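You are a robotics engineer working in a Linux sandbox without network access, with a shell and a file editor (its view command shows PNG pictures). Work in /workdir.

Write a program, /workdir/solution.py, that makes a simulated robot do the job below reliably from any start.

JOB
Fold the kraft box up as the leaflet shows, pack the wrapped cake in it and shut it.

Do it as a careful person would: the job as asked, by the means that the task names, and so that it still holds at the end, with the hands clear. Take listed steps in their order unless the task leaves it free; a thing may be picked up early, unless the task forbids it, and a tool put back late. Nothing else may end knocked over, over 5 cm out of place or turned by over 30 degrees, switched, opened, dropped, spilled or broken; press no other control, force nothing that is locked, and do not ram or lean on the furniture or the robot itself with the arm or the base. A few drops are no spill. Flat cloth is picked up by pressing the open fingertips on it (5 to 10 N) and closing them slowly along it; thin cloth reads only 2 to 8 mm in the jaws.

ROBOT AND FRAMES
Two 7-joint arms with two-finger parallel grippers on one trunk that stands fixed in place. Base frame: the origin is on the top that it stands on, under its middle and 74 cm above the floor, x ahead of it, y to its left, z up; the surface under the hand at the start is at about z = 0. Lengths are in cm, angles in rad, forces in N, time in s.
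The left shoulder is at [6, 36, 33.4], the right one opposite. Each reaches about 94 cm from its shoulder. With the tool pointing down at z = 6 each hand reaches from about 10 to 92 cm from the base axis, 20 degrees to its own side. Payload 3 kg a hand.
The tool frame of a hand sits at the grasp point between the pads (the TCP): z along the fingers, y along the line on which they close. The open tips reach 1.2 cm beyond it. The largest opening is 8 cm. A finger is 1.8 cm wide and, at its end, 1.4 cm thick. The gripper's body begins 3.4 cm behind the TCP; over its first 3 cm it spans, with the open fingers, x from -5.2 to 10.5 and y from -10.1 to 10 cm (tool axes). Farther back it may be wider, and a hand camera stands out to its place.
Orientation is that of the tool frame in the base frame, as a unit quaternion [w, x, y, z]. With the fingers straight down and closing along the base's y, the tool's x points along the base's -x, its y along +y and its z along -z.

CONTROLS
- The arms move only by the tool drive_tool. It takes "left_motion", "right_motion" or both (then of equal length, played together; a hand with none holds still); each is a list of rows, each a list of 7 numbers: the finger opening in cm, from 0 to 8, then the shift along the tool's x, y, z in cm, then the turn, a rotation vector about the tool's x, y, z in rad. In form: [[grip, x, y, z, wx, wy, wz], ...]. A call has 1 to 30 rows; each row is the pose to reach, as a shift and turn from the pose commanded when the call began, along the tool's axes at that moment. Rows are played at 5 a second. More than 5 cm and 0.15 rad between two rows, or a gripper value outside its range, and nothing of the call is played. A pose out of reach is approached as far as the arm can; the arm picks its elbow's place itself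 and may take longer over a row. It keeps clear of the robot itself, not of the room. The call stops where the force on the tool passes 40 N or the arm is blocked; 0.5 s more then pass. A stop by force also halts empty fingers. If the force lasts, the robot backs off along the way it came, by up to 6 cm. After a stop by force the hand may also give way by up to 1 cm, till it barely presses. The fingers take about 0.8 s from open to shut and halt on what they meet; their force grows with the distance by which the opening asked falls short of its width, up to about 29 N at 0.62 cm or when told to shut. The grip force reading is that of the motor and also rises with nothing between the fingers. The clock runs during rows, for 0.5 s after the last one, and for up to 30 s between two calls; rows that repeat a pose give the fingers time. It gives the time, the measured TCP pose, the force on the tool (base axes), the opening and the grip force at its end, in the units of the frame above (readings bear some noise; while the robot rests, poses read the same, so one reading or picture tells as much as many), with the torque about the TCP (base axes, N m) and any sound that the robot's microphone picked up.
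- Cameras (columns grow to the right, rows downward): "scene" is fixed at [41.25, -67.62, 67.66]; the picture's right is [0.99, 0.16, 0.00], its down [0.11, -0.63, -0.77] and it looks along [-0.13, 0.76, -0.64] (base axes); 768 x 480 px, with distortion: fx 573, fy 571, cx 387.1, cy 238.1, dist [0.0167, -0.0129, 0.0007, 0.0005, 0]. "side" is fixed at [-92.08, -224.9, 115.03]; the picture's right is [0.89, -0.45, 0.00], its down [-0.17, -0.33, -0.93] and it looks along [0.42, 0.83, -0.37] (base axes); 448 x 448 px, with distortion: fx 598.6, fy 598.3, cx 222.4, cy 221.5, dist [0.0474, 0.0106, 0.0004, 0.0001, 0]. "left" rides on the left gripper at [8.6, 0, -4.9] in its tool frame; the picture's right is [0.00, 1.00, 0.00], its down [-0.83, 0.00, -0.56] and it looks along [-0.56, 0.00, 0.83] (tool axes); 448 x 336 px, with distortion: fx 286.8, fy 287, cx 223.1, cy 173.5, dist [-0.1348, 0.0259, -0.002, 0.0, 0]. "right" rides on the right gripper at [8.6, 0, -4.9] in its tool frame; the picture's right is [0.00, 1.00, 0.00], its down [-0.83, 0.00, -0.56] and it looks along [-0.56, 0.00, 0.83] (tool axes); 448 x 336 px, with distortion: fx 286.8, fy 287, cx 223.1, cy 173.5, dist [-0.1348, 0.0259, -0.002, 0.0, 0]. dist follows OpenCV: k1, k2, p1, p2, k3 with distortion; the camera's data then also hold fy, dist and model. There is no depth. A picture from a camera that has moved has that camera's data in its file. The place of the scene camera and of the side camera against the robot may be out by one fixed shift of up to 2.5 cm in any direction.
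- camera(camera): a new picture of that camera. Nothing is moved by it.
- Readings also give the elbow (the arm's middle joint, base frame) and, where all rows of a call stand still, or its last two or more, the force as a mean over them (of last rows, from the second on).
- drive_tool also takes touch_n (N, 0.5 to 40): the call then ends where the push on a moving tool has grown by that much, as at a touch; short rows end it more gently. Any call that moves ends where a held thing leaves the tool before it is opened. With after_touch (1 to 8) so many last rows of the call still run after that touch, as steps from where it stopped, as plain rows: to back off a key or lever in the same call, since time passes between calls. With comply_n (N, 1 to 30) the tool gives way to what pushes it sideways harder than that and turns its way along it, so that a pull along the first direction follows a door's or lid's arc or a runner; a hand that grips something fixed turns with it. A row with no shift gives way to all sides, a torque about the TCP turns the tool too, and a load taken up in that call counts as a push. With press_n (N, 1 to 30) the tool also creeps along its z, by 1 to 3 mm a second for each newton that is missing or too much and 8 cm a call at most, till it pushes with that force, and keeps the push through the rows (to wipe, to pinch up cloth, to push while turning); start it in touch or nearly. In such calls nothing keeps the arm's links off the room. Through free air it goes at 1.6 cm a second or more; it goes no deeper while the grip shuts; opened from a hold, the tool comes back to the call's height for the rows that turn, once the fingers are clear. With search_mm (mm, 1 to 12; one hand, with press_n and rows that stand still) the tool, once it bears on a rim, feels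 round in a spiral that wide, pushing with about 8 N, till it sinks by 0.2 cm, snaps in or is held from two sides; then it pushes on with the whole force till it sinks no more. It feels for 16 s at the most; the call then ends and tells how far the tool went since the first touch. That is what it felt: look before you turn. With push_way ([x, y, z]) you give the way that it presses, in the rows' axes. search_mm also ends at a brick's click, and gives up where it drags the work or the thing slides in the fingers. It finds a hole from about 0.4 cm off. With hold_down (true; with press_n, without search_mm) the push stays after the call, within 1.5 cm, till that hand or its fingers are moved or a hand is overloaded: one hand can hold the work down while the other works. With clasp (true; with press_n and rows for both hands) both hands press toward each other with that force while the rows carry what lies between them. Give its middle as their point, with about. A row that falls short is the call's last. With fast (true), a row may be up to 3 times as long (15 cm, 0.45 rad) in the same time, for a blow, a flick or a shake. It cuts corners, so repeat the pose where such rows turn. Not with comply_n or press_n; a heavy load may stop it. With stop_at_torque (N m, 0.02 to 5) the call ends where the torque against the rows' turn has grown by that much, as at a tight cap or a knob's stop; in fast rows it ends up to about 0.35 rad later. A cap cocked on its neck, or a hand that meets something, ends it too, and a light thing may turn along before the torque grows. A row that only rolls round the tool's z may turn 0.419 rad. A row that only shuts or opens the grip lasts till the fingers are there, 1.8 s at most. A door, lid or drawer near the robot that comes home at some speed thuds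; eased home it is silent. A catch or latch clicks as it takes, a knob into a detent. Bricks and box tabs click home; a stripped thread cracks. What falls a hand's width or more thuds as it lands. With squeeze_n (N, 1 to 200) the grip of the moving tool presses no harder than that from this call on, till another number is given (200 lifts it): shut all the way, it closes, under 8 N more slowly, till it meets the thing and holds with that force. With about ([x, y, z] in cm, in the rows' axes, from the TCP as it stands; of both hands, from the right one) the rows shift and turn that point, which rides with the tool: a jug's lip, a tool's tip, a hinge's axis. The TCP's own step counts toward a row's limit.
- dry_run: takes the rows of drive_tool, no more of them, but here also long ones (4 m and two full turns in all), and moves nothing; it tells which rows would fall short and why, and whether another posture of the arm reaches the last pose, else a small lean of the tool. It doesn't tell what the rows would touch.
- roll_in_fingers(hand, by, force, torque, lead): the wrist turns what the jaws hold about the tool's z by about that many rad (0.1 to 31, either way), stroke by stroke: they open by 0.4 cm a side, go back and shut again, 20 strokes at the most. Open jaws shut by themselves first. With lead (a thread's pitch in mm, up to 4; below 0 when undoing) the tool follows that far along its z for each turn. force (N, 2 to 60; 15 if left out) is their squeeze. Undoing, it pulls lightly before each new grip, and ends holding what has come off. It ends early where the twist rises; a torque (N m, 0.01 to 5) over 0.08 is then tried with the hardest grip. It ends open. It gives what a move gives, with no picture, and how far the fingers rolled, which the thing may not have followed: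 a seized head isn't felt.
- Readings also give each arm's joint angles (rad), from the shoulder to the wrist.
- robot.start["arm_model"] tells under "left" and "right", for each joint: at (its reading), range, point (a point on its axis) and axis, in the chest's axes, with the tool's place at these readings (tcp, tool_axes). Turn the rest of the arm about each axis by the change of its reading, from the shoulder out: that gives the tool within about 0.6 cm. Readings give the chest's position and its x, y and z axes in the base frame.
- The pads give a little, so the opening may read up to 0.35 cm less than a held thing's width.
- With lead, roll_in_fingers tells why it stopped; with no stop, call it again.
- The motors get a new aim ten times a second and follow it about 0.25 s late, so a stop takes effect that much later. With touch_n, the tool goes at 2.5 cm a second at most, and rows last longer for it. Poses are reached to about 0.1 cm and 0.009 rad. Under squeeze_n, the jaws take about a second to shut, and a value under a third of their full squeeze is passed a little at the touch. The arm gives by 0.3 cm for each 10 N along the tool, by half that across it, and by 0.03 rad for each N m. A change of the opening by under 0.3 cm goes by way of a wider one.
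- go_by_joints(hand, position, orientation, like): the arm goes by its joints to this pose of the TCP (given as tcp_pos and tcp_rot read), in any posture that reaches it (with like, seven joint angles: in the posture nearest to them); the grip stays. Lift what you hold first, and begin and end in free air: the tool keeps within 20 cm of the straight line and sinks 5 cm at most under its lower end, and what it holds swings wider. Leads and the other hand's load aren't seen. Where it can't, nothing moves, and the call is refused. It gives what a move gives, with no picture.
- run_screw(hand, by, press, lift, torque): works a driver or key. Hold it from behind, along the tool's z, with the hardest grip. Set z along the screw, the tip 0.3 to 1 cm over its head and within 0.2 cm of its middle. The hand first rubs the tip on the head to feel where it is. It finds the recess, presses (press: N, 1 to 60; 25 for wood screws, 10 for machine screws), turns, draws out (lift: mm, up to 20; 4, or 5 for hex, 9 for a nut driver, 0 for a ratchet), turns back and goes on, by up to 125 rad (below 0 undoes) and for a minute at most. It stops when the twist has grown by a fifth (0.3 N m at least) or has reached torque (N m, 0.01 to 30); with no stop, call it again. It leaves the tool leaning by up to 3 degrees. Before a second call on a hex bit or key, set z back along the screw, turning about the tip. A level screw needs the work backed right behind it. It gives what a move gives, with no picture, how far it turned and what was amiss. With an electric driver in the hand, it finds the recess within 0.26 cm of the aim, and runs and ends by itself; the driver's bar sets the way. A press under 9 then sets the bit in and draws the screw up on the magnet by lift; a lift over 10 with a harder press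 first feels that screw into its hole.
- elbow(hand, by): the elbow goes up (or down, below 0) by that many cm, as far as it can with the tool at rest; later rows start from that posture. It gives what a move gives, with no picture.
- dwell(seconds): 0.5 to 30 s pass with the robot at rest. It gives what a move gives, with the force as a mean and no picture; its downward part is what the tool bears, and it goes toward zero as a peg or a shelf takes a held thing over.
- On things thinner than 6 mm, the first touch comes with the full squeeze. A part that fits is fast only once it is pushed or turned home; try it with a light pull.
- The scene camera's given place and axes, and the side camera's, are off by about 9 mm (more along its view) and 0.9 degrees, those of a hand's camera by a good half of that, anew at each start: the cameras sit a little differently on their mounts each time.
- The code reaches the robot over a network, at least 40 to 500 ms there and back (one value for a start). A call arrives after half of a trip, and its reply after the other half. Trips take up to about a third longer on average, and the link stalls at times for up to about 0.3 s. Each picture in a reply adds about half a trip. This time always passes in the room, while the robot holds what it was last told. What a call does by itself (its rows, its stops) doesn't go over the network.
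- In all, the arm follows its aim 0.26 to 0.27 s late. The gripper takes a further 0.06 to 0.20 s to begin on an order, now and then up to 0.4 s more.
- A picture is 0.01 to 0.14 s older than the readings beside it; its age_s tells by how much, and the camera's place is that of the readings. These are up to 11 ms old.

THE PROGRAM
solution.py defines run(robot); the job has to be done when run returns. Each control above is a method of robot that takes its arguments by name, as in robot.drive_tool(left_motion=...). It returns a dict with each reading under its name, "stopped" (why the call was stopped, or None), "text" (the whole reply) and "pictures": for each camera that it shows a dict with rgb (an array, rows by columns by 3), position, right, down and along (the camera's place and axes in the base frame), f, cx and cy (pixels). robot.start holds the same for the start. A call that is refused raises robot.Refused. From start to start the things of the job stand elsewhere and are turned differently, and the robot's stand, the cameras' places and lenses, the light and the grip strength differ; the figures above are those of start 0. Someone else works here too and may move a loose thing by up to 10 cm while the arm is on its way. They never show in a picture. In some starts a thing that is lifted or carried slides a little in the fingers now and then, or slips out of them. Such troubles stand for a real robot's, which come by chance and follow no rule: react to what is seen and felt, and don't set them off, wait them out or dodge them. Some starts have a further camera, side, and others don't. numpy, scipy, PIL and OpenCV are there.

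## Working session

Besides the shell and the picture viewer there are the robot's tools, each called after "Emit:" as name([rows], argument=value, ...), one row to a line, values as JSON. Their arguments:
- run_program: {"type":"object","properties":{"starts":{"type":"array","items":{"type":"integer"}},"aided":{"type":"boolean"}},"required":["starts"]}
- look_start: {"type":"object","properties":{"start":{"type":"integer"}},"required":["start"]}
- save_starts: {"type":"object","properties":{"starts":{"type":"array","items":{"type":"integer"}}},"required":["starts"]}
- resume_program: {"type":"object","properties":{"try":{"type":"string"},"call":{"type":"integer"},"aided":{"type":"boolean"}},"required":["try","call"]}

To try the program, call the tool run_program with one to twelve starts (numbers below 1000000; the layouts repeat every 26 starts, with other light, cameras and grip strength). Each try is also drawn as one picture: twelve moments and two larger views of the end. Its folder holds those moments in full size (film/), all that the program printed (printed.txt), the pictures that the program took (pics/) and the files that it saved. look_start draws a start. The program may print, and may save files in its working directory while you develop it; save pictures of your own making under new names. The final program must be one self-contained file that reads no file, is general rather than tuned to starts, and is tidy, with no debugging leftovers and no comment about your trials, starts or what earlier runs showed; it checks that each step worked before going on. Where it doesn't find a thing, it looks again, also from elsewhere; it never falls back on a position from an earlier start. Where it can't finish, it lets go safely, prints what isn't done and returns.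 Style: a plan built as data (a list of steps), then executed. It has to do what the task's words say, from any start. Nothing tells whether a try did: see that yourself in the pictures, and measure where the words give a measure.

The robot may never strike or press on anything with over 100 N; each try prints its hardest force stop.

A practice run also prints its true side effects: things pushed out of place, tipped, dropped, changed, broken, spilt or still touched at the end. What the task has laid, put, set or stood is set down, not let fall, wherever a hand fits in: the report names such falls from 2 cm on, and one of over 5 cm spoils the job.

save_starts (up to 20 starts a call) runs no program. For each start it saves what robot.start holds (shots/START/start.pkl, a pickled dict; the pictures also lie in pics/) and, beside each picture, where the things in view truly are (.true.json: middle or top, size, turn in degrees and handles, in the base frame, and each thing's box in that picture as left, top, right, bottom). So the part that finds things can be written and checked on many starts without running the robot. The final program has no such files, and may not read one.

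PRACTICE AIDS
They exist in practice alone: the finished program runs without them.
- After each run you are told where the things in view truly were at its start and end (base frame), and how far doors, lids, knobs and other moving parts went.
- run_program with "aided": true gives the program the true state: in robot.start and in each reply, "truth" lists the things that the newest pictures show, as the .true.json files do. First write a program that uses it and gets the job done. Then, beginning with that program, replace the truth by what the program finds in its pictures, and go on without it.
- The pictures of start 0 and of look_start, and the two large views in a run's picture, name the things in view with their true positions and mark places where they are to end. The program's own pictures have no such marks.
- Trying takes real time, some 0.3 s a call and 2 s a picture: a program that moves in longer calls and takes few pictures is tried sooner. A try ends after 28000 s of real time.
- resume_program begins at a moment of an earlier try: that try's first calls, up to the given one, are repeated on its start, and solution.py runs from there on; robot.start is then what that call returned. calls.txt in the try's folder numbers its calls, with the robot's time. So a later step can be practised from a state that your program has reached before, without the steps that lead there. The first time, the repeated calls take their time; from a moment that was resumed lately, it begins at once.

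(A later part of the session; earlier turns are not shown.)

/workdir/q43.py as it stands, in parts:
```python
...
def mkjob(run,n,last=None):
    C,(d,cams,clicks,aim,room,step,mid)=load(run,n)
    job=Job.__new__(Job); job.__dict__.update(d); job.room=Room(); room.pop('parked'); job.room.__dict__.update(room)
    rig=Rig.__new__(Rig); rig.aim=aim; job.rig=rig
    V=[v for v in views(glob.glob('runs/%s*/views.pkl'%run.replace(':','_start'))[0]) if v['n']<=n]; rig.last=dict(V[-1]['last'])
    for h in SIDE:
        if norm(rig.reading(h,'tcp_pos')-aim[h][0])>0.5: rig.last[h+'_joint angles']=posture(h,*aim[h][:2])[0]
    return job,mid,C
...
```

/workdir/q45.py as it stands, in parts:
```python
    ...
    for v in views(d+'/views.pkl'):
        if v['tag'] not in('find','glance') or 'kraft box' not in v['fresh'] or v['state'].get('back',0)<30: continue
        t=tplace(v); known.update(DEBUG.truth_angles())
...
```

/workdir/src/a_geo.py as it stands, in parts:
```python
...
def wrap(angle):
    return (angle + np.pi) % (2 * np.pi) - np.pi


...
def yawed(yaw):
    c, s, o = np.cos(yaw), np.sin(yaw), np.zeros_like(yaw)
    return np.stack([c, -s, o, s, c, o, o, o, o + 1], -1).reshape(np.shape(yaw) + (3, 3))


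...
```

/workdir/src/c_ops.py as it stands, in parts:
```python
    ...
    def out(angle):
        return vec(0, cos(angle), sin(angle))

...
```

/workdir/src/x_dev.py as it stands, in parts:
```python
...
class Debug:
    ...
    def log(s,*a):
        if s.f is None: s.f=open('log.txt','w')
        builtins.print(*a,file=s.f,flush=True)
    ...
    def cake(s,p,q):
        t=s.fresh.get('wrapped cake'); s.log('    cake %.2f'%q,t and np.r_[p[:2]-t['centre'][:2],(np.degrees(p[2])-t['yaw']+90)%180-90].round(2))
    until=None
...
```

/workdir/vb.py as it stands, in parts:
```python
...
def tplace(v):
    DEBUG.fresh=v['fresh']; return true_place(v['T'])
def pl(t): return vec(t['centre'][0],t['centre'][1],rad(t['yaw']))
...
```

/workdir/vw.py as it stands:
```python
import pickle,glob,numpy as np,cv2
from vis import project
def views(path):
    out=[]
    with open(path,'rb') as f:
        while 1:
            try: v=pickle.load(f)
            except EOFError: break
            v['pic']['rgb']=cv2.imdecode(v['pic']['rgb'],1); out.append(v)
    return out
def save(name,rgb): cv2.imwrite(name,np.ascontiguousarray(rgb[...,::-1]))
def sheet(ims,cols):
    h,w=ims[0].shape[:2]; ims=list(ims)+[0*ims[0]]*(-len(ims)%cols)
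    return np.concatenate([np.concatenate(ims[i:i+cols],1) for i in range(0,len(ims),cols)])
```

```bash
cd /workdir && cat lg.sh; ./lg.sh 073:132 545,665 | cut -c1-230
```

```text
#!/bin/bash
# lg.sh run:start range
sed -n "$2p" runs/${1/:/_start}/log.txt | grep -v "   travel " | sed 's/np.float64//g; s/np.int64//g; s/  */ /g; s/\([0-9]\)\.\([] ]\)/\1\2/g; s/ t=[0-9]*//; s/ t0 / /; s/hand out of reach, approached as far as the arm can//' | python3 -c "
import sys,re
last={}
for l in sys.stdin:
    l=l.rstrip()
    if '|' in l and ' q3 ' in l:
        a,b=l.split('|',1); bx=b[b.index('box'):] if 'box' in b else b[b.index('q3'):]
        d=dict(re.findall(r'(\w+)=(-?\d+)',b)); ch=' '.join(k+'='+v for k,v in d.items() if abs(int(v)-int(last.get(k,0)))>2)
        for k,v in d.items():
            if abs(int(v)-int(last.get(k,0)))>2: last[k]=v
        l=a+'| '+ch+' '+(bx if '$3' else re.sub(' ?q3.*','',bx))
    print(l[:230])
"
681 go r [11.9 10.4 19 ] F [-1 0 -0] g=0.00 | B=86 lbe=90 li=91 lw=92 lt=88 L=-83 rbe=90 rfe=90 ri=93 rw=94 ro=90 rt=87 T=65 box [0.3 0.1 1.1]
 fits find *4.44/0.95 3.73/0.80 3.70/0.80 sd 0.27 err [ 0.06 -0 0.39]
CK 684 shut_lid {'front': 89, 'tuck': 59, ('front ear', 1): 90, ('front ear', -1): 90, 'back': 87, 'lid': -88, ('back ear', 1): 90, ('back ear', -1): 90, ('outer', 1): 90, ('top', 1): 90, ('inner', 1): 90, ('outer', -1): 90, ('top
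== left (-1,) spare 2.4 [(('left', ('tuck', -1, 25, 1)), array([ 22., -7., 676])), (('left', ('front', 0, 0, -1)), array([ 22., -7., 656]))]
 tray 0.84/0.87 [ 11.3 18 -85.7]
 cake 0.23 [ -0.47 45.69 -41.63]
 fits find *4.19/0.95 sd 0.24 err [ 0.08 -0.06 -0.31]
 fits glance *5.21/0.96 sd 0.32 err [0.05 0.05 0.01]
701 take1 l [ 0.1 -6.2 6.5] F [ 1 -0 0] g=0.18 | F=89 lfe=90 lo=90 L=-86 box [0 0 0]
706 take3 l [ 0 -6.2 6.4] F [-0 1 2] g=0.15 |  box [ 0.3 -0 0 ]
707 slid l [ 0 -6.1 6.4] F [ 0 1 -0] g=0.15 |  box [ 0.3 0 -0.6]
 fits find *3.71/0.95 sd 0.27 err [-0.06 0.15 -0.18]
 room here 2.4
 fits glance *3.12/0.86 sd 0.75 err [-0.03 0.2 0.05]
716 enter l [ 0.2 32.7 13.8] F [-1 -0 0] g=8.00 | T=59 box [-0 0.2 0 ]
717 go l [ 0 28.2 8.4] F [-0 -0 1] g=8.00 |  box [-0 0.2 0 ]
719 go l [-0.1 2.7 18.8] F [0 0 2] g=8.00 | L=-26 T=143 box [-0 0.2 0 ]
720 go l [-0.1 -0.8 13.7] F [-0 0 0] g=6.01 | L=-60 box [-0 0.2 0 ]
721 wait l [-0.1 -0.8 13.7] F [0 0 0] g=6.01 |  box [-0 0.2 0 ]
722 go l [-0.1 -2.4 11.3] F [-0 0 0] g=6.01 |  box [-0 0.2 0 ]
723 go l [ 0 -2.2 10.7] F [ 1 -1 1] g=6.01 |  box [-0 0.2 0 ]
724 go l [-0 -5.1 9.8] F [-0 1 0] g=8.00 |  box [-0 0.2 0 ]
725 touch l [-0 -6.3 8 ] F [-1 1 0] g=8.00 |  box [-0 0.2 0 ]
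726 wait l [-0 -6.3 8 ] F [0 0 1] g=8.00 |  box [-0 0.2 0 ]
727 go l [ 0 -5.9 17.4] F [ 0 1 -0] g=8.00 |  box [-0 0.2 0 ]
 fits find 1.95/0.42 2.18/0.71 *2.72/0.85 1.51/0.39 0.54/0.25 1.34/0.30 sd 0.31 err [ 0.1 0.13 -0.22] T-7 rw+6 L+20 B-7
FAILED the fold has not taken
 fits find *2.78/0.84 2.73/0.83 2.03/0.56 0.98/0.30 2.28/0.61 2.40/0.68 sd 0.32 err [ 0.1 0.14 -0.16] L+19 B-7
CK 731 shut_lid {'front': 88, 'tuck': 69, ('front ear', 1): 90, ('front ear', -1): 90, 'back': 79, 'lid': -42, ('back ear', 1): 90, ('back ear', -1): 90, ('outer', 1): 90, ('top', 1): 90, ('inner', 1): 90, ('outer', -1): 90, ('top
== right (1,) spare 3.4 [(('left', ('front', 0, 0, -1)), array([ 22., -3., 637]))]
 tray 0.81/0.88 [ 11.7 18 -84.5]
 cake 0.74 [0.54 0.4 6.09]
 fits glance *5.70/0.93 sd 0.31 err [0.12 0.01 0.44] B-6 L+19
739 take1 l [ 0.1 -5.9 6.2] F [ 0 -1 1] g=0.23 |  box [ 0.1 -0.2 0.4]
744 take3 l [ 0 -6.1 6.4] F [ 0 0 -2] g=0.18 |  box [0.2 0 0.4] t1
745 slid l [ 0.2 -6.1 6.5] F [-1 -1 -1] g=0.18 |  box [ 0.1 0.1 -0.2] t1
 fits find *3.08/0.93 sd 0.19 err [-0 0.12 -0.06]
 room here 3.4
 fits glance *2.91/0.95 sd 0.40 err [ 0.02 0.18 -0.09]
754 enter r [-0.2 32.6 13.9] F [-1 -1 -0] g=7.99 | T=73 box [ 0 0.2 -0.1]
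755 go r [ 0 28.4 8.4] F [1 0 0] g=7.99 |  box [ 0 0.2 -0.1]
757 go r [-0 2.7 18.9] F [-0 1 1] g=7.99 | L=-28 T=141 box [ 0 0.2 -0.1]
758 go r [-0 -1 13.7] F [-1 1 -0] g=5.98 | L=-58 box [ 0 0.2 -0.1]
759 wait r [-0 -1 13.7] F [ 0 -0 0] g=5.98 |  box [ 0 0.2 -0.1]
760 go r [ 0.1 -2.5 11.5] F [-1 -0 -0] g=5.98 |  box [ 0 0.2 -0.1]
761 go r [ 0.1 -2.3 10.8] F [ 0 -0 -0] g=5.98 |  box [ 0 0.2 -0.1]
762 go r [ 0.1 -5.2 9.7] F [-1 1 1] g=7.99 |  box [ 0 0.2 -0.1]
763 touch r [ 0 -6.2 7.9] F [-1 -0 -0] g=7.99 |  box [ 0 0.2 -0.1]
764 wait r [ 0 -6.2 7.9] F [-0 0 -0] g=7.99 |  box [ 0 0.2 -0.1]
765 go r [ 0.2 -6.2 17.5] F [ 0 -0 1] g=7.99 |  box [ 0 0.2 -0.1]
 fits find 2.54/0.73 3.02/0.95 *3.03/0.96 2.10/0.57 1.23/0.44 2.50/0.75 sd 0.18 err [ 0.25 -0.02 0.26]
FAILED the fold has not taken
 fits find *3.04/0.97 3.00/0.97 2.13/0.57 1.31/0.45 2.46/0.75 2.44/0.70 sd 0.18 err [0.15 0.02 0.22]
CK 769 shut_lid {'front': 88, 'tuck': 79, ('front ear', 1): 90, ('front ear', -1): 90, 'back': 87, 'lid': -61, ('back ear', 1): 90, ('back ear', -1): 90, ('outer', 1): 90, ('top', 1): 90, ('inner', 1): 90, ('outer', -1): 90, ('top
== right (1,) spare 3.4 []
 tray 0.83/0.84 [ 11.1 18.1 -84.5]
 cake 0.22 [ 1.93 7.38 -46.89]
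 room here 3.4
 fits glance *2.90/0.95 sd 0.41 err [0.04 0.16 0.21]
776 enter r [ 0.2 32.6 13.9] F [ 0 -1 0] g=7.99 | T=79 box [0 0.2 0.2]
777 go r [ 0 28.3 8.6] F [-0 1 -0] g=7.99 |  box [0 0.2 0.2]
779 go r [ 0.1 2.8 18.9] F [-0 1 1] g=7.99 | L=-27 T=142 box [0 0.2 0.2]
780 go r [ 0.1 -0.9 13.7] F [-1 0 0] g=6.10 | L=-58 box [0 0.2 0.2]
781 wait r [ 0.1 -0.9 13.7] F [1 0 1] g=6.10 |  box [0 0.2 0.2]
782 go r [ 0.1 -2.4 11.2] F [ 0 -0 -1] g=6.10 |  box [0 0.2 0.2]
783 go r [ 0.1 -2.1 10.6] F [-0 0 -1] g=6.00 |  box [0 0.2 0.2]
784 go r [ 0.2 -5.2 9.6] F [ 0 -0 0] g=8.00 |  box [0 0.2 0.2]
785 touch r [ 0.2 -6.3 8 ] F [ 0 -0 -0] g=8.00 |  box [0 0.2 0.2]
786 wait r [ 0.1 -6.3 8 ] F [-0 0 0] g=8.00 |  box [0 0.2 0.2]
787 go r [ 0.2 -6.3 17.5] F [-1 -0 -0] g=8.00 |  box [0 0.2 0.2]
 fits find 2.51/0.70 3.04/0.96 *3.04/0.96 2.13/0.56 1.33/0.44 2.48/0.74 sd 0.18 err [ 0.16 -0.02 -0.02]
FAILED the fold has not taken
 fits find *3.02/0.95 2.98/0.94 2.11/0.57 1.33/0.45 2.45/0.74 2.43/0.70 sd 0.18 err [0.19 0.01 0.13]
CK 791 shut_lid {'front': 89, 'tuck': 82, ('front ear', 1): 90, ('front ear', -1): 90, 'back': 87, 'lid': -60, ('back ear', 1): 90, ('back ear', -1): 90, ('outer', 1): 90, ('top', 1): 90, ('inner', 1): 90, ('outer', -1): 90, ('top
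== left (-1,) spare 2.2 []
 tray 0.83/0.84 [ 11.1 18.1 -84.8]
 cake 0.35 [-3.65 3.33 87.04]
 room here 2.2
 fits glance *2.89/0.94 sd 0.43 err [-0.09 0.27 0.22]
798 enter l [ 0.2 32.5 13.9] F [ 0 -0 1] g=8.00 | T=81 box [-0.1 0.3 0.2]
799 go l [ 0.3 28.1 8.4] F [ 0 -0 -1] g=8.00 |  box [-0.1 0.3 0.2]
801 go l [ 0.2 2.8 18.8] F [0 1 0] g=8.00 | L=-28 T=143 box [-0.1 0.3 0.2]
802 go l [ 0.1 -0.9 13.6] F [-0 -0 -1] g=6.00 | L=-57 box [-0.1 0.3 0.2]
803 wait l [ 0.1 -0.8 13.6] F [ 0 -0 0] g=6.00 |  box [-0.1 0.3 0.2]
804 go l [ 0.2 -2.5 11.1] F [ 0 0 -0] g=6.00 |  box [-0.1 0.3 0.2]
805 go l [ 0.1 -2.1 10.6] F [ 0 -0 0] g=6.00 |  box [-0.1 0.3 0.2]
806 go l [ 0.3 -5.1 9.6] F [ 0 -0 -0] g=7.97 |  box [-0.1 0.3 0.2]
807 touch l [ 0.1 -6.2 7.8] F [ 0 -0 0] g=7.97 |  box [-0.1 0.3 0.2]
808 wait l [ 0.1 -6.2 7.8] F [1 0 0] g=7.97 |  box [-0.1 0.3 0.2]
809 go l [ 0.4 -6.2 17.7] F [-0 -1 0] g=7.97 |  box [-0.1 0.3 0.2]
 fits find 2.21/0.62 *2.77/0.96 2.66/0.88 1.39/0.43 1.14/0.38 2.16/0.63 sd 0.20 err [-0.03 0.13 -0.24]
FAILED the fold has not taken
```

View /workdir/runs/073_start132/film.png

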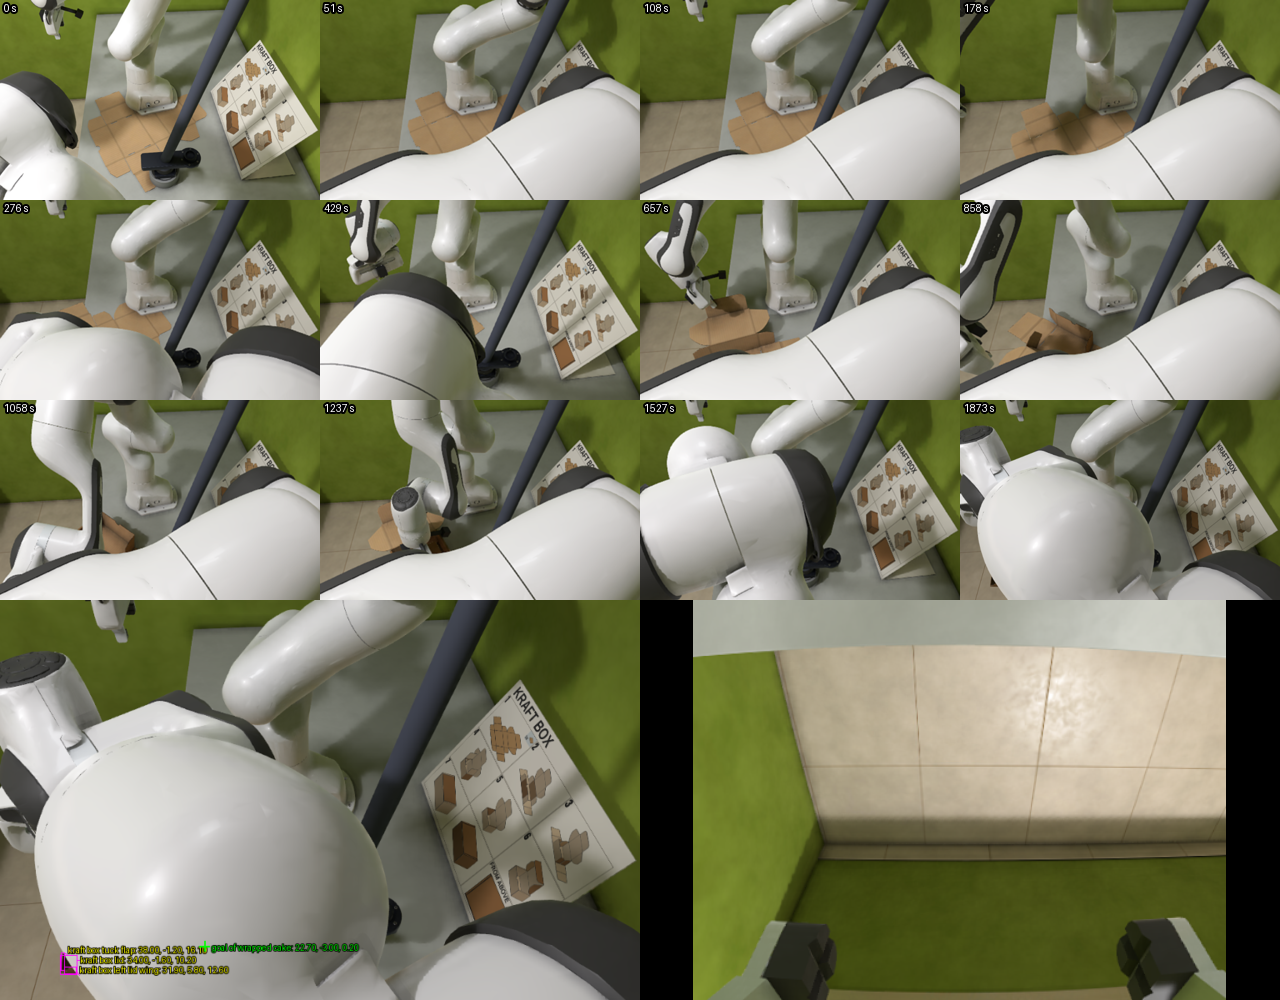

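```bash
cd /workdir && cat > q60.py <<'E'
import glob,re,sys
for d in sorted(glob.glob('runs/0[67]*_start*')):
    if int(d[5:8])<69 or d[5:8]=='071': continue
    L=open(d+'/log.txt').read().split('\n'); out=[]; on=False; nraise=sum(1 for l in L if l.startswith('CK') and 'raise_walls' in l)
    for i,l in enumerate(L):
        if l.startswith('CK'): on='shut_lid' in l
        if on and re.match(r' *\d+ enter',l):
            seq=[]
            for k in L[i:i+16]:
                if not re.match(r' *\d+ (enter|go|wait|touch)',k): 
                    if 'fits' in k or 'FAILED' in k: break
                    continue
                g=dict(re.findall(r'(\w+)=(-?\d+)',k.split('|')[1])); seq.append('%s/%s'%(g.get('L',0),g.get('T','?')))
            out.append(' '.join(seq))
    if out: print(d[5:],nraise,' || '.join(out[:2]))
E
python3 q60.py; ./lg.sh 073:132 60,215 | cut -c1-180 | grep -v "fits\|tray\|cake"
```

```text
069_start55 1 -85/55 -85/55 21/67 46/108 46/108 61/109 68/104 86/91 97/82 97/82 97/82
069_start56 1 -84/54 -84/54 19/70 45/114 45/114 57/115 65/117 84/94 94/85 94/85 94/85
069_start58 1 -83/55 -83/55 19/73 46/114 46/114 58/115 66/113 85/93 97/82 97/82 97/82
069_start63 1 -83/56 -83/56 19/71 44/112 44/112 58/113 66/110 85/94 95/84 95/85 95/85
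069_start67 1 -86/56 -86/56 20/69 46/110 46/110 60/112 67/108 84/94 96/84 96/84 96/84
069_start71 1 -85/56 -85/56 19/71 46/111 46/111 60/113 68/110 85/93 95/85 95/85 95/85
069_start73 1 -88/56 -88/56 19/70 45/109 45/109 61/108 68/102 86/92 95/84 95/84 95/84
069_start79 1 -84/56 -84/56 17/74 43/116 43/115 59/115 66/113 83/94 96/84 96/84 96/84
070_start100 1 -84/56 -84/56 22/68 46/110 46/110 62/110 69/107 87/91 97/82 98/82 98/82
070_start101 1 -84/56 -84/56 17/76 45/115 45/115 62/117 69/111 87/92 95/84 95/84 95/84
070_start103 1 -85/56 -85/56 21/71 47/109 47/109 62/109 71/99 88/90 97/82 97/82 97/82
070_start80 1 -85/56 -85/56 21/69 46/110 46/110 61/111 71/105 87/91 97/83 97/83 97/83
070_start85 1 -83/56 -83/56 21/69 46/108 46/108 62/109 71/99 88/90 98/82 98/82 98/82
070_start90 1 -86/55 -86/55 19/68 46/111 46/111 59/112 68/102 86/93 95/85 95/85 95/85
070_start92 1 -84/55 -84/55 19/72 45/114 45/114 59/114 67/110 84/93 97/82 97/82 97/82
070_start95 1 -84/54 -84/54 15/77 42/118 42/118 59/115 66/113 86/92 96/83 96/83 96/83
072_start104 1 -85/55 -85/55 17/73 43/115 43/115 58/115 65/115 83/94 96/83 96/83 96/83
072_start108 1 -82/55 -82/55 22/66 46/108 46/108 62/108 69/107 85/92 97/83 97/83 97/83
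072_start115 1 -83/56 -83/56 18/73 44/112 44/112 60/112 67/111 85/92 96/83 96/83 96/83
072_start120 1 -84/55 -84/55 22/66 47/106 47/106 62/108 69/101 85/93 97/82 97/82 97/82
072_start126 1 -82/55 -82/55 22/67 46/111 46/110 61/110 68/108 85/92 97/82 97/82 97/82
072_start78 1 -84/55 -84/55 20/71 45/112 45/112 60/112 67/108 83/94 96/83 96/83 96/83
072_start80 1 -84/55 -84/55 20/69 46/113 46/113 60/114 67/115 86/93 94/86 94/86 94/86
072_start85 1 -84/56 -84/56 20/72 46/110 46/109 62/111 69/107 87/91 97/82 97/82 97/82
072_start94 1 -82/54 -82/54 21/65 45/108 44/108 61/107 67/102 84/93 97/82 97/82 97/82
073_start130 1 -88/54 -88/54 18/68 44/111 44/112 59/111 67/108 84/94 95/84 95/84 95/84
073_start132 2 -86/59 -86/59 -26/143 -60/? -61/? -61/? -61/? -61/? -61/? -61/? 0/? || -62/73 -62/73 -28/141 -58/? -59/? -59/? -59/? -59/? -59/? -59/? 0/?
073_start134 1 -83/54 -83/54 23/64 48/109 48/109 62/109 63/109 57/91 56/95 56/94 34/64 || 13/64 13/64 16/65 41/115 41/115 54/114 57/114 57/92 57/93 57/92 33/68
073_start137 1 -84/54 -84/54 21/69 46/110 46/110 61/110 68/106 86/91 97/82 97/82 97/82
073_start141 1 -85/55 -85/55 18/71 43/113 43/113 59/112 67/110 84/94 95/84 95/84 95/84
073_start142 1 -87/56 -87/56 19/70 45/111 44/111 60/111 67/108 85/93 95/85 95/85 95/85
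073_start146 1 -85/55 -85/55 20/69 43/110 43/109 60/110 68/104 85/93 96/83 96/83 96/83
073_start147 1 -84/55 -84/55 21/65 46/106 46/106 60/110 69/102 85/92 97/82 97/82 97/82
073_start150 1 -85/55 -85/55 18/70 43/111 43/111 58/111 66/105 84/94 95/84 95/84 95/84
073_start152 1 -84/55 -84/55 21/70 46/109 46/109 61/110 71/107 87/91 96/84 96/84 96/84
073_start155 1 -83/54 -83/54 23/67 48/110 48/110 63/109 72/100 89/90 97/82 97/82 97/82
109 press r [6 5.3 1.7] F [-3 0 22] g=3.94 |  box [-0.1 0.1 0.2]
113 enter l [ 5.9 -17 6.4] F [ 0 -1 0] g=0.01 |  box [ 0 -0.1 -0 ]
114 feel l [ 5.8 -14.1 0.9] F [ 0 -2 -1] g=0.01 | F=7 box [-0.1 -0.1 -0.4]
115 go l [ 5.9 -6.5 4.6] F [-1 -2 1] g=0.01 | F=102 box [ 0 -0.1 0.4]
116 wait l [ 5.9 -6.6 4.6] F [ 0 -1 0] g=0.01 |  box [ 0 -0.1 0.4]
117 go l [ 6.1 -14.6 9 ] F [-0 0 0] g=0.01 | F=57 box [ 0 -0.1 0.4]
118 go r [6 5.1 8.9] F [0 0 0] g=3.96 |  box [ 0 -0.1 -0 ]
CK 126 lift_flap {'front': 55}
== right ('tuck', 0.5, 1, (0, 25, 1, 0), True) spare 2.2 [(('right', ('front', -1, 30, 1)), array([ 20., -11., 215]))]
134 take1 r [ -5.5 -10.1 5.4] F [0 0 2] g=0.21 | F=68 box [-0.6 1.1 1.9] t6
139 take3 r [-5.5 -6.2 6.6] F [-1 0 1] g=0.20 | F=90 box [-0.4 0.1 -0.1] t2
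 mend 3.3 bow 0.3 [ 0.34 -0.03 -0.32 -0.01 0.14 0.03 -0.1 ]
143 slid r [-5.4 -6.2 6.7] F [1 1 4] g=0.20 |  box [-0.4 0 -0.9] t1
 room here 2.2
153 enter l [ 2.2 14.5 8.7] F [-0 0 0] g=3.98 | F=57 box [-0.2 0.1 -0.2]
 ?? arms 20.7 21/32 | l body 2.2 #2 at [ 19 -26 7] q [ 1.46 0.75 -0.26 2.09 -0.32 -0.11 0.67] | r body 19.7 #30 at [-11 -28 60] q [-0.44 -0.89 0.01 2.75 0 1.28 -0.44]
156 press l [ 2.2 14.2 1.7] F [-1 -4 13] g=3.99 |  box [-0.2 0.1 -0.2]
159 enter r [ 2.1 35.3 6.4] F [-0 1 0] g=0.03 |  box [-0.1 0.5 -0.3]
160 feel r [ 2.2 32.9 0.7] F [-1 -0 0] g=0.03 |  box [-0.1 0.5 -0.2]
161 go r [ 2.3 25.2 4.4] F [ 0 0 -1] g=0.03 |  box [-0 0.4 0 ]
162 wait r [ 2.2 25.2 4.4] F [ 1 0 -0] g=0.03 |  box [-0 0.4 0 ]
163 go r [ 2.1 33.3 9.6] F [-0 1 -0] g=0.03 |  box [-0 0.4 0 ]
164 go l [ 2.2 14.3 8.4] F [-1 0 0] g=3.98 |  box [-0.1 0.6 -0.2]
FAILED the fold has not taken
CK 172 lift_flap {'front': 57}
== right ('tuck', 0.5, 1, (-55, 25, -1, 0), True) spare 1.4 []
 room here 1.4
186 enter l [ 2.2 14.3 8.6] F [ 0 -1 -0] g=3.94 |  box [-0.1 -0.1 -0.1]
 ?? arms 17.2 25/32 | l body 2.8 #24 at [ 18 -18 23] q [0.95 0.75 0.33 2.01 0.72 0.11 1.66] | r body 19.8 #30 at [-12 -28 60] q [-0.43 -0.89 0 2.75 -0 1.28 -0.43]
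189 press l [ 2.3 14.1 1.7] F [ 0 -5 14] g=4.02 |  box [-0.1 -0.2 0.1]
192 enter r [ 2.1 35.2 6.3] F [ 1 0 -1] g=0.00 |  box [0 0.4 0 ]
193 feel r [ 2.2 32.8 0.7] F [ 0 1 -1] g=0.00 | T=4 box [0 0.4 0 ]
194 go r [ 2.3 25.4 4.5] F [-1 2 -1] g=0.00 | T=104 box [0 0.4 0 ]
195 wait r [ 2.2 25.3 4.5] F [-0 2 -0] g=0.00 |  box [0 0.4 0 ]
196 go r [ 2.3 33.3 9.7] F [-1 -0 0] g=0.00 | T=59 box [0 0.4 0 ]
197 go l [ 2.5 14.3 8.5] F [-0 1 0] g=3.98 |  box [0 0.4 0 ]
CK 204 raise_walls {'front': 56, 'tuck': 57}
== left ((-1, 25, -1), -3.5, 1) spare 2.1 [(('right', ('tuck', -1, 25, -1)), array([ 20., -13., 215]))]
211 take1 r [-4.3 27.9 4.6] F [ 1 -0 0] g=0.16 | T=62 box [-0.1 -0.1 -0 ] t1
216 take3 r [-4.3 27.1 4.9] F [0 0 1] g=0.19 | T=68 box [-0.4 0.1 -0.2] t1
217 slid r [-4.3 27 4.9] F [ 0 1 -0] g=0.19 |  box [-0.4 0.2 -0.3] t1
217 slid r [-4.3 27 4.9] F [ 0 1 -0] g=0.19 |  box [-0.4 0.2 -0.3] t1
 room here 1.7
224 enter l [ -3.5 -14 12.2] F [-0 1 -1] g=0.00 |  box [-0.1 -0.2 1 ] t1
225 go l [-3.6 -3.2 3.7] F [ 1 -6 4] g=0.00 | F=144 lfe=-4 rfe=-4 box [-0 -0.5 0.8]
226 bear l [-3.6 -2.9 3.3] F [-2 -1 11] g=0.00 | F=150 lfe=-18 rfe=-18 box [-0 -0.5 0.8]
 tension -1.4
 slack, now -1.0
 slack, now -0.5
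 slack, now -1.2
 slack, now 1.2
231 draw r [-4.9 23.1 19.6] F [ 1 -1 -1] g=0.12 | B=32 lfe=-22 L=9 rfe=-22 T=41 box [ 0.2 -1 -1.2] t1
 tension 0.9
232 draw r [-5.1 12.9 25.4] F [ 2 -0 -0] g=0.14 | B=62 T=32 box [ 0.2 -1.2 -1.2] t1
233 wait l [-3.7 -3 3 ] F [-1 -0 6] g=0.00 |  box [ 0.2 -1.1 -1.2] t1
234 go r [-4.8 28.6 9.5] F [-0 2 0] g=0.19 | B=8 L=-3 T=67 box [ 0.2 -1 -0.2]
235 go r [-4.8 26.7 8.8] F [-0 2 2] g=0.31 | B=5 T=88 box [ 0.2 -1 -0.2]
 !! stopped in row 5 (right hand): the held thing left the tool; the commanded pose is now the measured one
 ?? arms 18.7 14/10 | l body 5.4 #24 at [10 7 18] q [ 1.78 0.56 -0.55 2.62 -0.37 -0.35 0.78] | r body 17.0 #17 at [ 35 -37 19] q [ 0.04 0.15 0.08 2.54 0.2 1.08 -0.74]
237 go r [-5.1 16.4 11.3] F [-1 1 1] g=0.00 | B=17 F=147 lfe=-18 L=1 rfe=-18 T=103 box [ 0.2 -1.3 -2.2]
238 wait l [-3.6 -3 3.1] F [-1 -1 3] g=0.00 |  box [ 0.2 -1.3 -2.2]
239 go r [-4.8 21.8 14.4] F [-1 -0 1] g=0.00 | T=71 box [ 0.2 -1.3 -2.2]
240 lift l [-3.5 -3.2 5.4] F [0 1 1] g=0.00 | F=96 lfe=-9 rfe=-9 box [-0.1 -3.6 0.8] t3
241 go l [-3.4 -8 12.4] F [ 1 1 -1] g=0.00 | F=90 box [ 0 -3.9 1 ] t17
FAILED the flap is not between the fingers
CK 250 raise_walls {'front': 74, 'tuck': 60}
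== left ((-1, 25, -1), -3.5, -1) spare 1.6 [(('right', ('tuck', -1, 25, -1)), array([ 22., -12., 204]))]
263 take1 r [-4.4 28.1 4.6] F [-0 -0 -0] g=0.20 | T=63 box [ 0.2 -0.6 0.2] t16
268 take3 r [-4.3 27.1 4.8] F [0 1 1] g=0.21 | T=69 box [-0.2 -0.1 -0.1] t16
269 slid r [-4.4 27.2 4.9] F [-0 1 -0] g=0.20 |  box [-0.2 -0.1 -0.2] t17
269 slid r [-4.4 27.2 4.9] F [-0 1 -0] g=0.20 |  box [-0.2 -0.1 -0.2] t17
 room here 1.4
280 enter l [ -3.5 -14.4 12.3] F [ 0 -0 -0] g=0.00 |  box [0.2 0.2 0.4] t17
281 go l [-3.5 -3.3 3.5] F [-1 -7 2] g=0.00 | B=10 F=148 lfe=-14 L=-14 rfe=-14 T=80 box [ 0.1 -0.5 -0.7] t2
282 bear l [-3.5 -3.1 3 ] F [ 2 -3 11] g=0.00 | F=153 lfe=-26 rfe=-26 box [ 0 -0.5 -0.4] t1
 tension 0.5
283 draw r [-4.2 22 17.9] F [ 1 0 -1] g=0.20 | B=39 lfe=-31 L=3 rfe=-31 rw=-8 T=38 box [ 0.1 -0.4 0.3]
 tension 3.5
284 draw r [-4.8 7.1 24.5] F [ 2 1 -3] g=0.22 | B=79 lfe=-34 L=6 rfe=-34 T=20 box [ 0.2 -0.7 -0.7] t1
285 wait l [-3.6 -2.9 2.9] F [-1 0 9] g=0.00 |  box [ 0.2 -0.7 -0.7] t1
286 go r [-4.4 26.9 8.1] F [-0 3 0] g=0.20 | B=34 F=156 lfe=-38 L=-37 rfe=-38 T=64 box [ 0.1 -0.2 0.3]
287 go r [-4.4 25.1 7.2] F [-0 2 -0] g=0.18 | B=51 L=-66 T=76 box [ 0.2 -0.4 0.3]
288 go r [-4.5 14.8 10 ] F [-1 5 0] g=0.28 | B=142 lfe=-42 L=-140 rfe=-42 T=64 box [ 0.2 -0.4 -0.7]
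289 wait l [-3.6 -3.2 2.7] F [ 1 -4 5] g=0.00 | lbe=-6 rbe=-6 box [ 0.2 -0.4 -0.7]
290 go r [-4.3 20.4 12.5] F [-1 1 0] g=0.19 | B=92 L=-90 box [ 0.3 -0.5 0.3]
291 lift l [-3.4 -3.2 5 ] F [-0 1 -0] g=0.00 | B=95 F=129 lfe=-22 L=-94 rfe=-22 rw=-1 box [ 0.4 -1 0.3]
```

```bash
cd /workdir && grep -n "lower_cake" runs/073_start134/log.txt | cut -c1-40; ./lg.sh 073:134 385,502 | cut -c1-200
```

```text
368:CK 451 lower_cake {'front': 86, 'tuc
 cake 0.92 [-0.16 -0.12 -0.09]
475 cake r [-29.6 -4.5 4.6] F [-1 0 0] g=6.04 | B=84 F=84 lbe=90 lfe=90 lw=-5 lo=90 L=-84 rfe=90 ri=92 rt=87 box [-0.1 0 0.1]
478 square r [-28.7 -5.2 4.6] F [-1 -1 -0] g=5.95 | ro=90 box [-0.1 0 0.1]
 ?? arms 23.1 32/21 | l body 19.9 #30 at [-12 28 60] q [-0.43 -0.89 -0 2.75 -0 1.28 -0.43] | r body 3.2 #24 at [ 9 2 21] q [ 1.35 0.49 -0.08 2.46 -0.06 -0.12 0.14]
 tray 0.65/0.72 [ 6 18.7 78.2]
 cake 0.89 [-0.12 0.06 0.38]
pick 4.1 right (0, -1, 0, 0) [2.71890247]
 cake 0.76 [-0.1 -0.01 0.2 ]
494 cake r [-24.9 7.4 4 ] F [ 0 -1 1] g=5.60 | rbe=90 T=54 box [-0.1 0 0.1]
498 travel r [-0.1 0.1 13.9] F [-0 -1 -2] g=5.60 | rw=-9 box [-0.1 0 0.1]
 ?? arms 36.5 32/26 | l body 19.9 #30 at [-12 28 60] q [-0.43 -0.89 -0 2.75 -0 1.28 -0.43] | r body 10.2 #23 at [ 19 -16 25] q [ 0.97 0.18 0.02 2.92 -0.01 0.04 -0.9 ]
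501 set down r [0.1 0.1 4.2] F [ 0 1 -0] g=6.62 |  box [-0.1 0 0.1]
502 go r [-0.1 0.1 15.4] F [ 0 1 -1] g=6.62 |  box [-0.1 0 0.1]
 fits find *2.60/0.94 sd 0.21 err [ 0.06 -0.13 0.18] rw+9
 tray 0.57/0.70 [ 6.4 18.6 76.1]
 cake 0.58 [-0.25 -0.08 -0.31]
CK 507 fold_wing {'front': 84, 'tuck': 53, ('front ear', 1): 90, ('front ear', -1): 90, 'back': 85, 'lid': -85, ('back ear', 1): 90, ('back ear', -1): 90, ('outer', -1): 90, ('top', -1): 90, ('inner',
== left ((1, 25, 1), -1, -1) spare 1.6 [(('left', ('front', 0, 0, -1)), array([ 21., -7., 589])), (('right', ('tuck', 1, 25, 1)), array([ 21., -7., 949]))]
 tray 0.89/0.88 [ 5.9 18.6 80.6]
 cake 0.29 [ -8.04 47.5 -58.2 ]
 fits glance *5.21/0.90 sd 0.26 err [ 0.08 -0.03 0.24]
517 take1 l [-0 -6.8 6.3] F [ 0 0 -1] g=0.20 | li=93 lt=87 box [0.1 0.1 0.2]
522 take3 l [-0 -6.1 6.4] F [1 1 0] g=0.21 | F=88 box [ 0.1 -0.2 0.2]
524 slid l [ 0 -6.1 6.4] F [-1 0 -1] g=0.21 |  box [ 0.1 -0.2 -0.8]
 fits find *4.90/0.84 sd 0.19 err [-0.05 0.12 0.88]
 fits glance *3.18/0.85 sd 0.69 err [0.08 0.1 1.19] rw+9
535 take1 r [ 4.5 21.6 11.3] F [-0 1 0] g=0.21 | T=63 box [-0.2 -0.5 0.2]
538 take3 r [ 4.3 20.8 12.6] F [-1 -1 -0] g=0.20 | L=-81 box [-0 -0.1 0.2]
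538 slid r [ 4.3 20.8 12.6] F [-1 -1 -0] g=0.20 |  box [-0 -0.1 0.2]
 fits find *4.64/0.85 sd 0.18 err [-0.01 0.01 0.63] rw+9
 room here 1.5
 fits glance *4.08/0.89 sd 0.22 err [ 0.04 -0.04 0.21] rw+9
543 enter l [-18.2 10.5 11.5] F [-0 0 0] g=0.00 |  box [ 0 -0 0.2]
544 go l [-5.1 10.8 9.8] F [-0 -1 0] g=0.00 | lw=161 box [-0 0 0.2]
545 wait l [-5.1 10.8 9.8] F [-1 -0 1] g=0.00 |  box [-0 0 0.2]
546 go l [-11.7 10.4 19 ] F [-0 -0 0] g=0.00 | lw=94 box [-0 0 0.2]
 fits find *3.05/0.92 2.76/0.83 2.78/0.83 sd 0.22 err [ 0.08 -0.19 0.21] rw+9
CK 550 fold_wing {'front': 89, 'tuck': 53, ('front ear', 1): 90, ('front ear', -1): 90, 'back': 86, 'lid': -86, ('back ear', 1): 90, ('back ear', -1): 90, ('outer', -1): 90, ('top', -1): 90, ('inner',
== right ((-1, 25, 1), 1, -1) spare 1.3 [(('right', ('tuck', 1, 25, 1)), array([ 21., -7., 589])), (('left', ('front', 0, 0, -1)), array([ 23., -11., 649])), (('left', ('tuck', -1, 25, 1)), array([ 23
 tray 0.86/0.90 [ 6.1 18.9 80.2]
 cake 0.21 [ 1.46 10.93 1.61]
 fits find *4.71/0.87 sd 0.25 err [0.01 0.04 0.21] rw+9
 fits glance *7.37/0.90 sd 0.29 err [ 0.02 -0.07 0.61] L-6
567 take1 l [ 0 -6.3 6.5] F [-0 1 -1] g=0.21 | L=-84 box [ 0 -0.1 0.6]
572 take3 l [-0 -6.1 6.4] F [ 2 -2 4] g=0.21 |  box [ 0.2 -0.2 0.6]
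574 slid l [-0 -5.9 6.3] F [-0 0 1] g=0.21 |  box [ 0.2 -0.3 0.2]
 fits find *3.53/0.89 sd 0.16 err [-0.06 0.18 -0.16] rw+9
 fits glance *2.66/0.78 sd 0.41 err [ 0.02 0.17 -0.32] rw+9
585 take1 l [-4.2 21.6 11.3] F [-0 1 1] g=0.18 |  box [ 0.2 -0.4 0.7]
590 take3 l [-4.3 20.7 12.6] F [-0 0 -0] g=0.18 | L=-80 box [ 0 -0 -0.3]
590 slid l [-4.3 20.7 12.6] F [-0 0 -0] g=0.18 |  box [ 0 -0 -0.3]
 fits find *2.47/0.95 sd 0.20 err [ 0.13 -0.23 -0.01] rw+9
 room here 1.4
 fits glance *3.66/0.88 sd 0.19 err [ 0.02 -0.02 0.1 ] rw+9
596 enter r [18.1 10.4 11.6] F [-0 -1 -0] g=0.00 |  box [ 0 -0 0.1]
597 go r [ 5 10.7 9.8] F [ 1 -1 0] g=0.00 | rw=161 box [0.5 0 1.1]
598 wait r [ 5 10.7 9.8] F [ 1 -0 2] g=0.00 |  box [0.5 0 1.1]
599 go r [12 10.1 19.1] F [0 0 0] g=0.00 | rw=94 box [0.5 0 1.1]
 fits find *2.52/0.94 2.25/0.86 2.31/0.87 sd 0.21 err [-0.03 -0.29 -0.23]
CK 603 shut_lid {'front': 88, 'tuck': 53, ('front ear', 1): 90, ('front ear', -1): 90, 'back': 85, 'lid': -85, ('back ear', 1): 90, ('back ear', -1): 90, ('outer', -1): 90, ('top', -1): 90, ('inner', 
== left (-1,) spare 2.0 [(('left', ('tuck', -1, 25, 1)), array([ 23., -10., 649]))]
 tray 0.88/0.87 [ 6.5 18.4 80.5]
 cake 0.29 [ -6.14 48.27 -61.61]
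 fits find *3.34/0.94 sd 0.26 err [ 0.01 -0.07 -0.01]
 room here 2.0
 fits glance *3.21/0.89 sd 0.59 err [-0.07 0.17 -0.11]
617 enter l [ 0.1 32.6 13.9] F [ 1 -1 0] g=8.00 | L=-83 T=54 box [-0.1 0.2 -0.1]
618 go l [ 0 28.4 8.5] F [1 0 1] g=8.00 |  box [-0.1 0.2 -0.1]
620 go l [ 0.1 2.7 18.8] F [ 0 -0 2] g=8.00 | L=23 T=64 box [-0.1 0.2 -0.1]
621 go l [ 0.1 -0.8 13.7] F [ 1 -1 0] g=6.08 | L=48 T=109 box [-0.1 0.2 -0.1]
622 wait l [ 0.1 -0.8 13.7] F [-1 -1 1] g=6.08 |  box [-0.1 0.2 -0.1]
623 go l [ 0.1 -2.4 11.2] F [-0 -1 0] g=6.08 | L=62 box [-0.1 0.1 -0.1]
624 go l [ 0.2 -2.1 11.1] F [-1 4 11] g=6.14 |  box [-0.1 0.1 -0.1]
625 go l [ 0.6 -4.5 11.2] F [-0 13 35] g=8.00 | B=91 L=57 T=91 box [-0.5 1.8 1.9]
 !! stopped in row 2 (left hand): the force on the tool passed its limit at 44 N (the readings are from after the stop); the commanded pose is now the measured one
 ?? arms 16.2 21/32 | l body 6.3 #21 at [ 18 -12 36] q [ 1.06 0.26 0.23 2.4 -0.26 0.5 0.28] | r body 19.9 #30 at [-12 -28 60] q [-0.43 -0.89 -0 2.75 -0 1.28 -0.43]
626 touch l [ 0.5 -4.4 11.2] F [1 0 0] g=8.00 | T=95 box [-0.2 2 1.9]
627 wait l [ 0.5 -4.5 11.3] F [-0 -1 0] g=8.00 |  box [-0.2 2 1.9]
628 go l [ 0.1 -6.3 17.7] F [-0 0 0] g=8.00 | L=34 T=64 box [-0.2 2 1.9]
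 fits find 2.78/0.79 -0.40/0.39 -0.51/0.41 2.82/0.72 *3.91/0.95 3.01/0.78 sd 0.16 err [-0 0.04 -0.47] L+7
FAILED the fold has not taken
 fits find *3.68/0.94 -0.38/0.41 3.49/0.82 3.64/0.95 2.59/0.65 2.61/0.72 sd 0.19 err [-0.01 0.06 -0.14]
CK 632 shut_lid {'front': 86, 'tuck': 64, ('front ear', 1): 90, ('front ear', -1): 90, 'back': 91, 'lid': 13, ('back ear', 1): 90, ('back ear', -1): 90, ('outer', -1): 90, ('top', -1): 90, ('inner', -
```

```bash
cd /workdir && cat q41.py; cat > q61.py <<'E'
from vb import *
run,n0,n1=sys.argv[1],int(sys.argv[2]),int(sys.argv[3])
for v in views(glob.glob('runs/%s*/views.pkl'%run.replace(':','_start'))[0]):
    if n0<=v['n']<=n1 and 'wrapped cake' in v['fresh'] and 'kraft box' in v['fresh']:
        b=tplace(v); c=pl(v['fresh']['wrapped cake']); print(v['n'],v['tag'],(yawed(b[2]).T@(c-b))[:2],np.degrees(wrap(2*(c[2]-b[2]-np.pi/2))/2).round(1),v['fresh']['wrapped cake']['centre'][2])
E
python3 q61.py 073:134 500 720; python3 q41.py 073:134 503 508; ./lg.sh 073:134 366,386 | cut -c1-200
```

```text
from vb import *
# q41 run n0 n1 : show views with fit of the true angles and shade
r=sys.argv[1]; V=[v for v in views('runs/%s/views.pkl'%r.replace(':','_start')) if int(sys.argv[2])<=v['n']<=int(sys.argv[3])]
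ims=[]
for v in V[:3]:
    cams={h:Camera() for h in SIDE}
    for h in SIDE: cams[h].__dict__.update(v['cams'][h])
    w=mkview(v,cams); t=tplace(v); ang={**v['angles'],**DEBUG.truth_angles()}
    ims.append(np.hstack([draw(w,[placed(t,c) for c in folded(ang).values()]),cv2.cvtColor(np.uint8(np.nan_to_num(np.clip(w.shade()*100+80,0,255))),cv2.COLOR_GRAY2RGB)]))
    print(v['n'],v['tag'],{k:round(a) for k,a in ang.items() if abs(a)>2})
cv2.imwrite('/tmp/a.png',np.vstack(ims)[...,::-1])
505 find [-0.12  0.25] 1.0 2.5
507 cake [-0.12  0.25] 1.0 2.5
509 tray [-0.12  0.25] 1.0 2.5
515 glance [-0.12  0.25] 1.0 2.5
529 find [-0.13  0.15] 1.0 2.5
533 glance [-0.13  0.15] 1.0 2.5
540 find [-0.3  -0.26] 1.0 2.5
543 glance [-0.24 -0.34] 1.0 2.5
550 find [-0.16 -0.27] 1.0 2.5
553 tray [-0.24 -0.34] 1.0 2.5
561 find [-0.3  -0.26] 1.0 2.5
565 glance [-0.3  -0.26] 1.0 2.5
579 find [-1.31 -0.38] 8.0 2.5
583 glance [-1.31 -0.38] 8.0 2.5
593 find [-1.16 -0.85] 9.0 2.5
596 glance [-1.16 -0.85] 9.0 2.5
603 find [-0.93 -0.84] 9.0 2.5
605 tray [-0.93 -0.84] 9.0 2.5
612 find [-0.93 -0.84] 9.0 2.5
617 glance [-0.93 -0.84] 9.0 2.5
630 find [-0.9  -0.88] 9.0 2.5
632 find [-0.9  -0.88] 9.0 2.5
635 tray [-0.9  -0.88] 9.0 2.5
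640 glance [-0.9  -0.88] 9.0 2.5
653 find [-0.88 -0.89] 9.0 2.5
655 find [-0.88 -0.89] 9.0 2.5
658 tray [-0.88 -0.89] 9.0 2.5
662 glance [-0.88 -0.89] 9.0 2.5
676 find [-0.98 -0.86] 9.0 2.5
678 find [-0.98 -0.86] 9.0 2.5
681 tray [-0.98 -0.86] 9.0 2.5
686 glance [-0.98 -0.86] 9.0 2.5
701 find [-0.91 -0.82] 10.0 2.5
703 find [-0.91 -0.82] 10.0 2.5
705 find [-0.91 -0.82] 10.0 2.5
707 find [-0.91 -0.82] 10.0 2.5
709 find [-0.91 -0.82] 10.0 2.5
505 find {'front': 84, 'tuck': 54, ('front ear', 1): 90, ('front ear', -1): 90, 'back': 84, 'lid': -84, ('back ear', 1): 90, ('back ear', -1): 90, ('outer', -1): 90, ('top', -1): 87, ('inner', -1): 90, ('outer', 1): 90, ('top', 1): 87, ('inner', 1): 92, ('wing', 1): -9, ('wing', -1): -5}
507 cake {'front': 84, 'tuck': 53, ('front ear', 1): 90, ('front ear', -1): 90, 'back': 84, 'lid': -84, ('back ear', 1): 90, ('back ear', -1): 90, ('outer', -1): 90, ('top', -1): 87, ('inner', -1): 93, ('outer', 1): 90, ('top', 1): 87, ('inner', 1): 92}
 fits find *5.44/0.90 3.12/0.64 2.95/0.64 2.83/0.64 3.19/0.64 3.84/0.64 4.42/0.67 sd 0.17 err [-0.11 -0.2 -0.27] rw+9
CK 451 lower_cake {'front': 86, 'tuck': 56, ('front ear', 1): 90, ('front ear', -1): 90, 'back': 85, 'lid': -85, ('back ear', 1): 90, ('back ear', -1): 90, ('outer', -1): 90, ('top', -1): 90, ('inner'
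== right (1,) spare 1.7 [(('left', ('tuck', 1, 25, -1)), array([ 23., -9., 649]))]
 tray 0.79/0.77 [ 5.8 18.6 80.5]
 cake 0.92 [-0.1 -0.38 0.3 ]
 mend 3.3 bow 0.2 [ 0.23 -0.02 -0.25 0 0.12 0.01 -0.09]
457 slid l [ 4.2 20.9 12.5] F [ 0 -0 0] g=0.18 | B=84 lbe=90 li=93 lw=-5 lo=90 lt=87 L=-81 rbe=90 ri=92 rw=-9 ro=90 rt=87 T=65 box [ 0 -0.2 -0.3]
 fits find *2.87/0.90 sd 0.32 err [-0.06 0.05 0.09] rw+9
 room here 1.7
 tray 0.81/0.87 [ 6.1 19 79.9]
 cake 0.88 [0 0.04 0.53]
shift cake right (-3.5, -1, -18, -20) [ 22.5 17.5 -20.4756893]
pick 1.4 right (-3.5, -1, -18, -20) [13.08619018]
```

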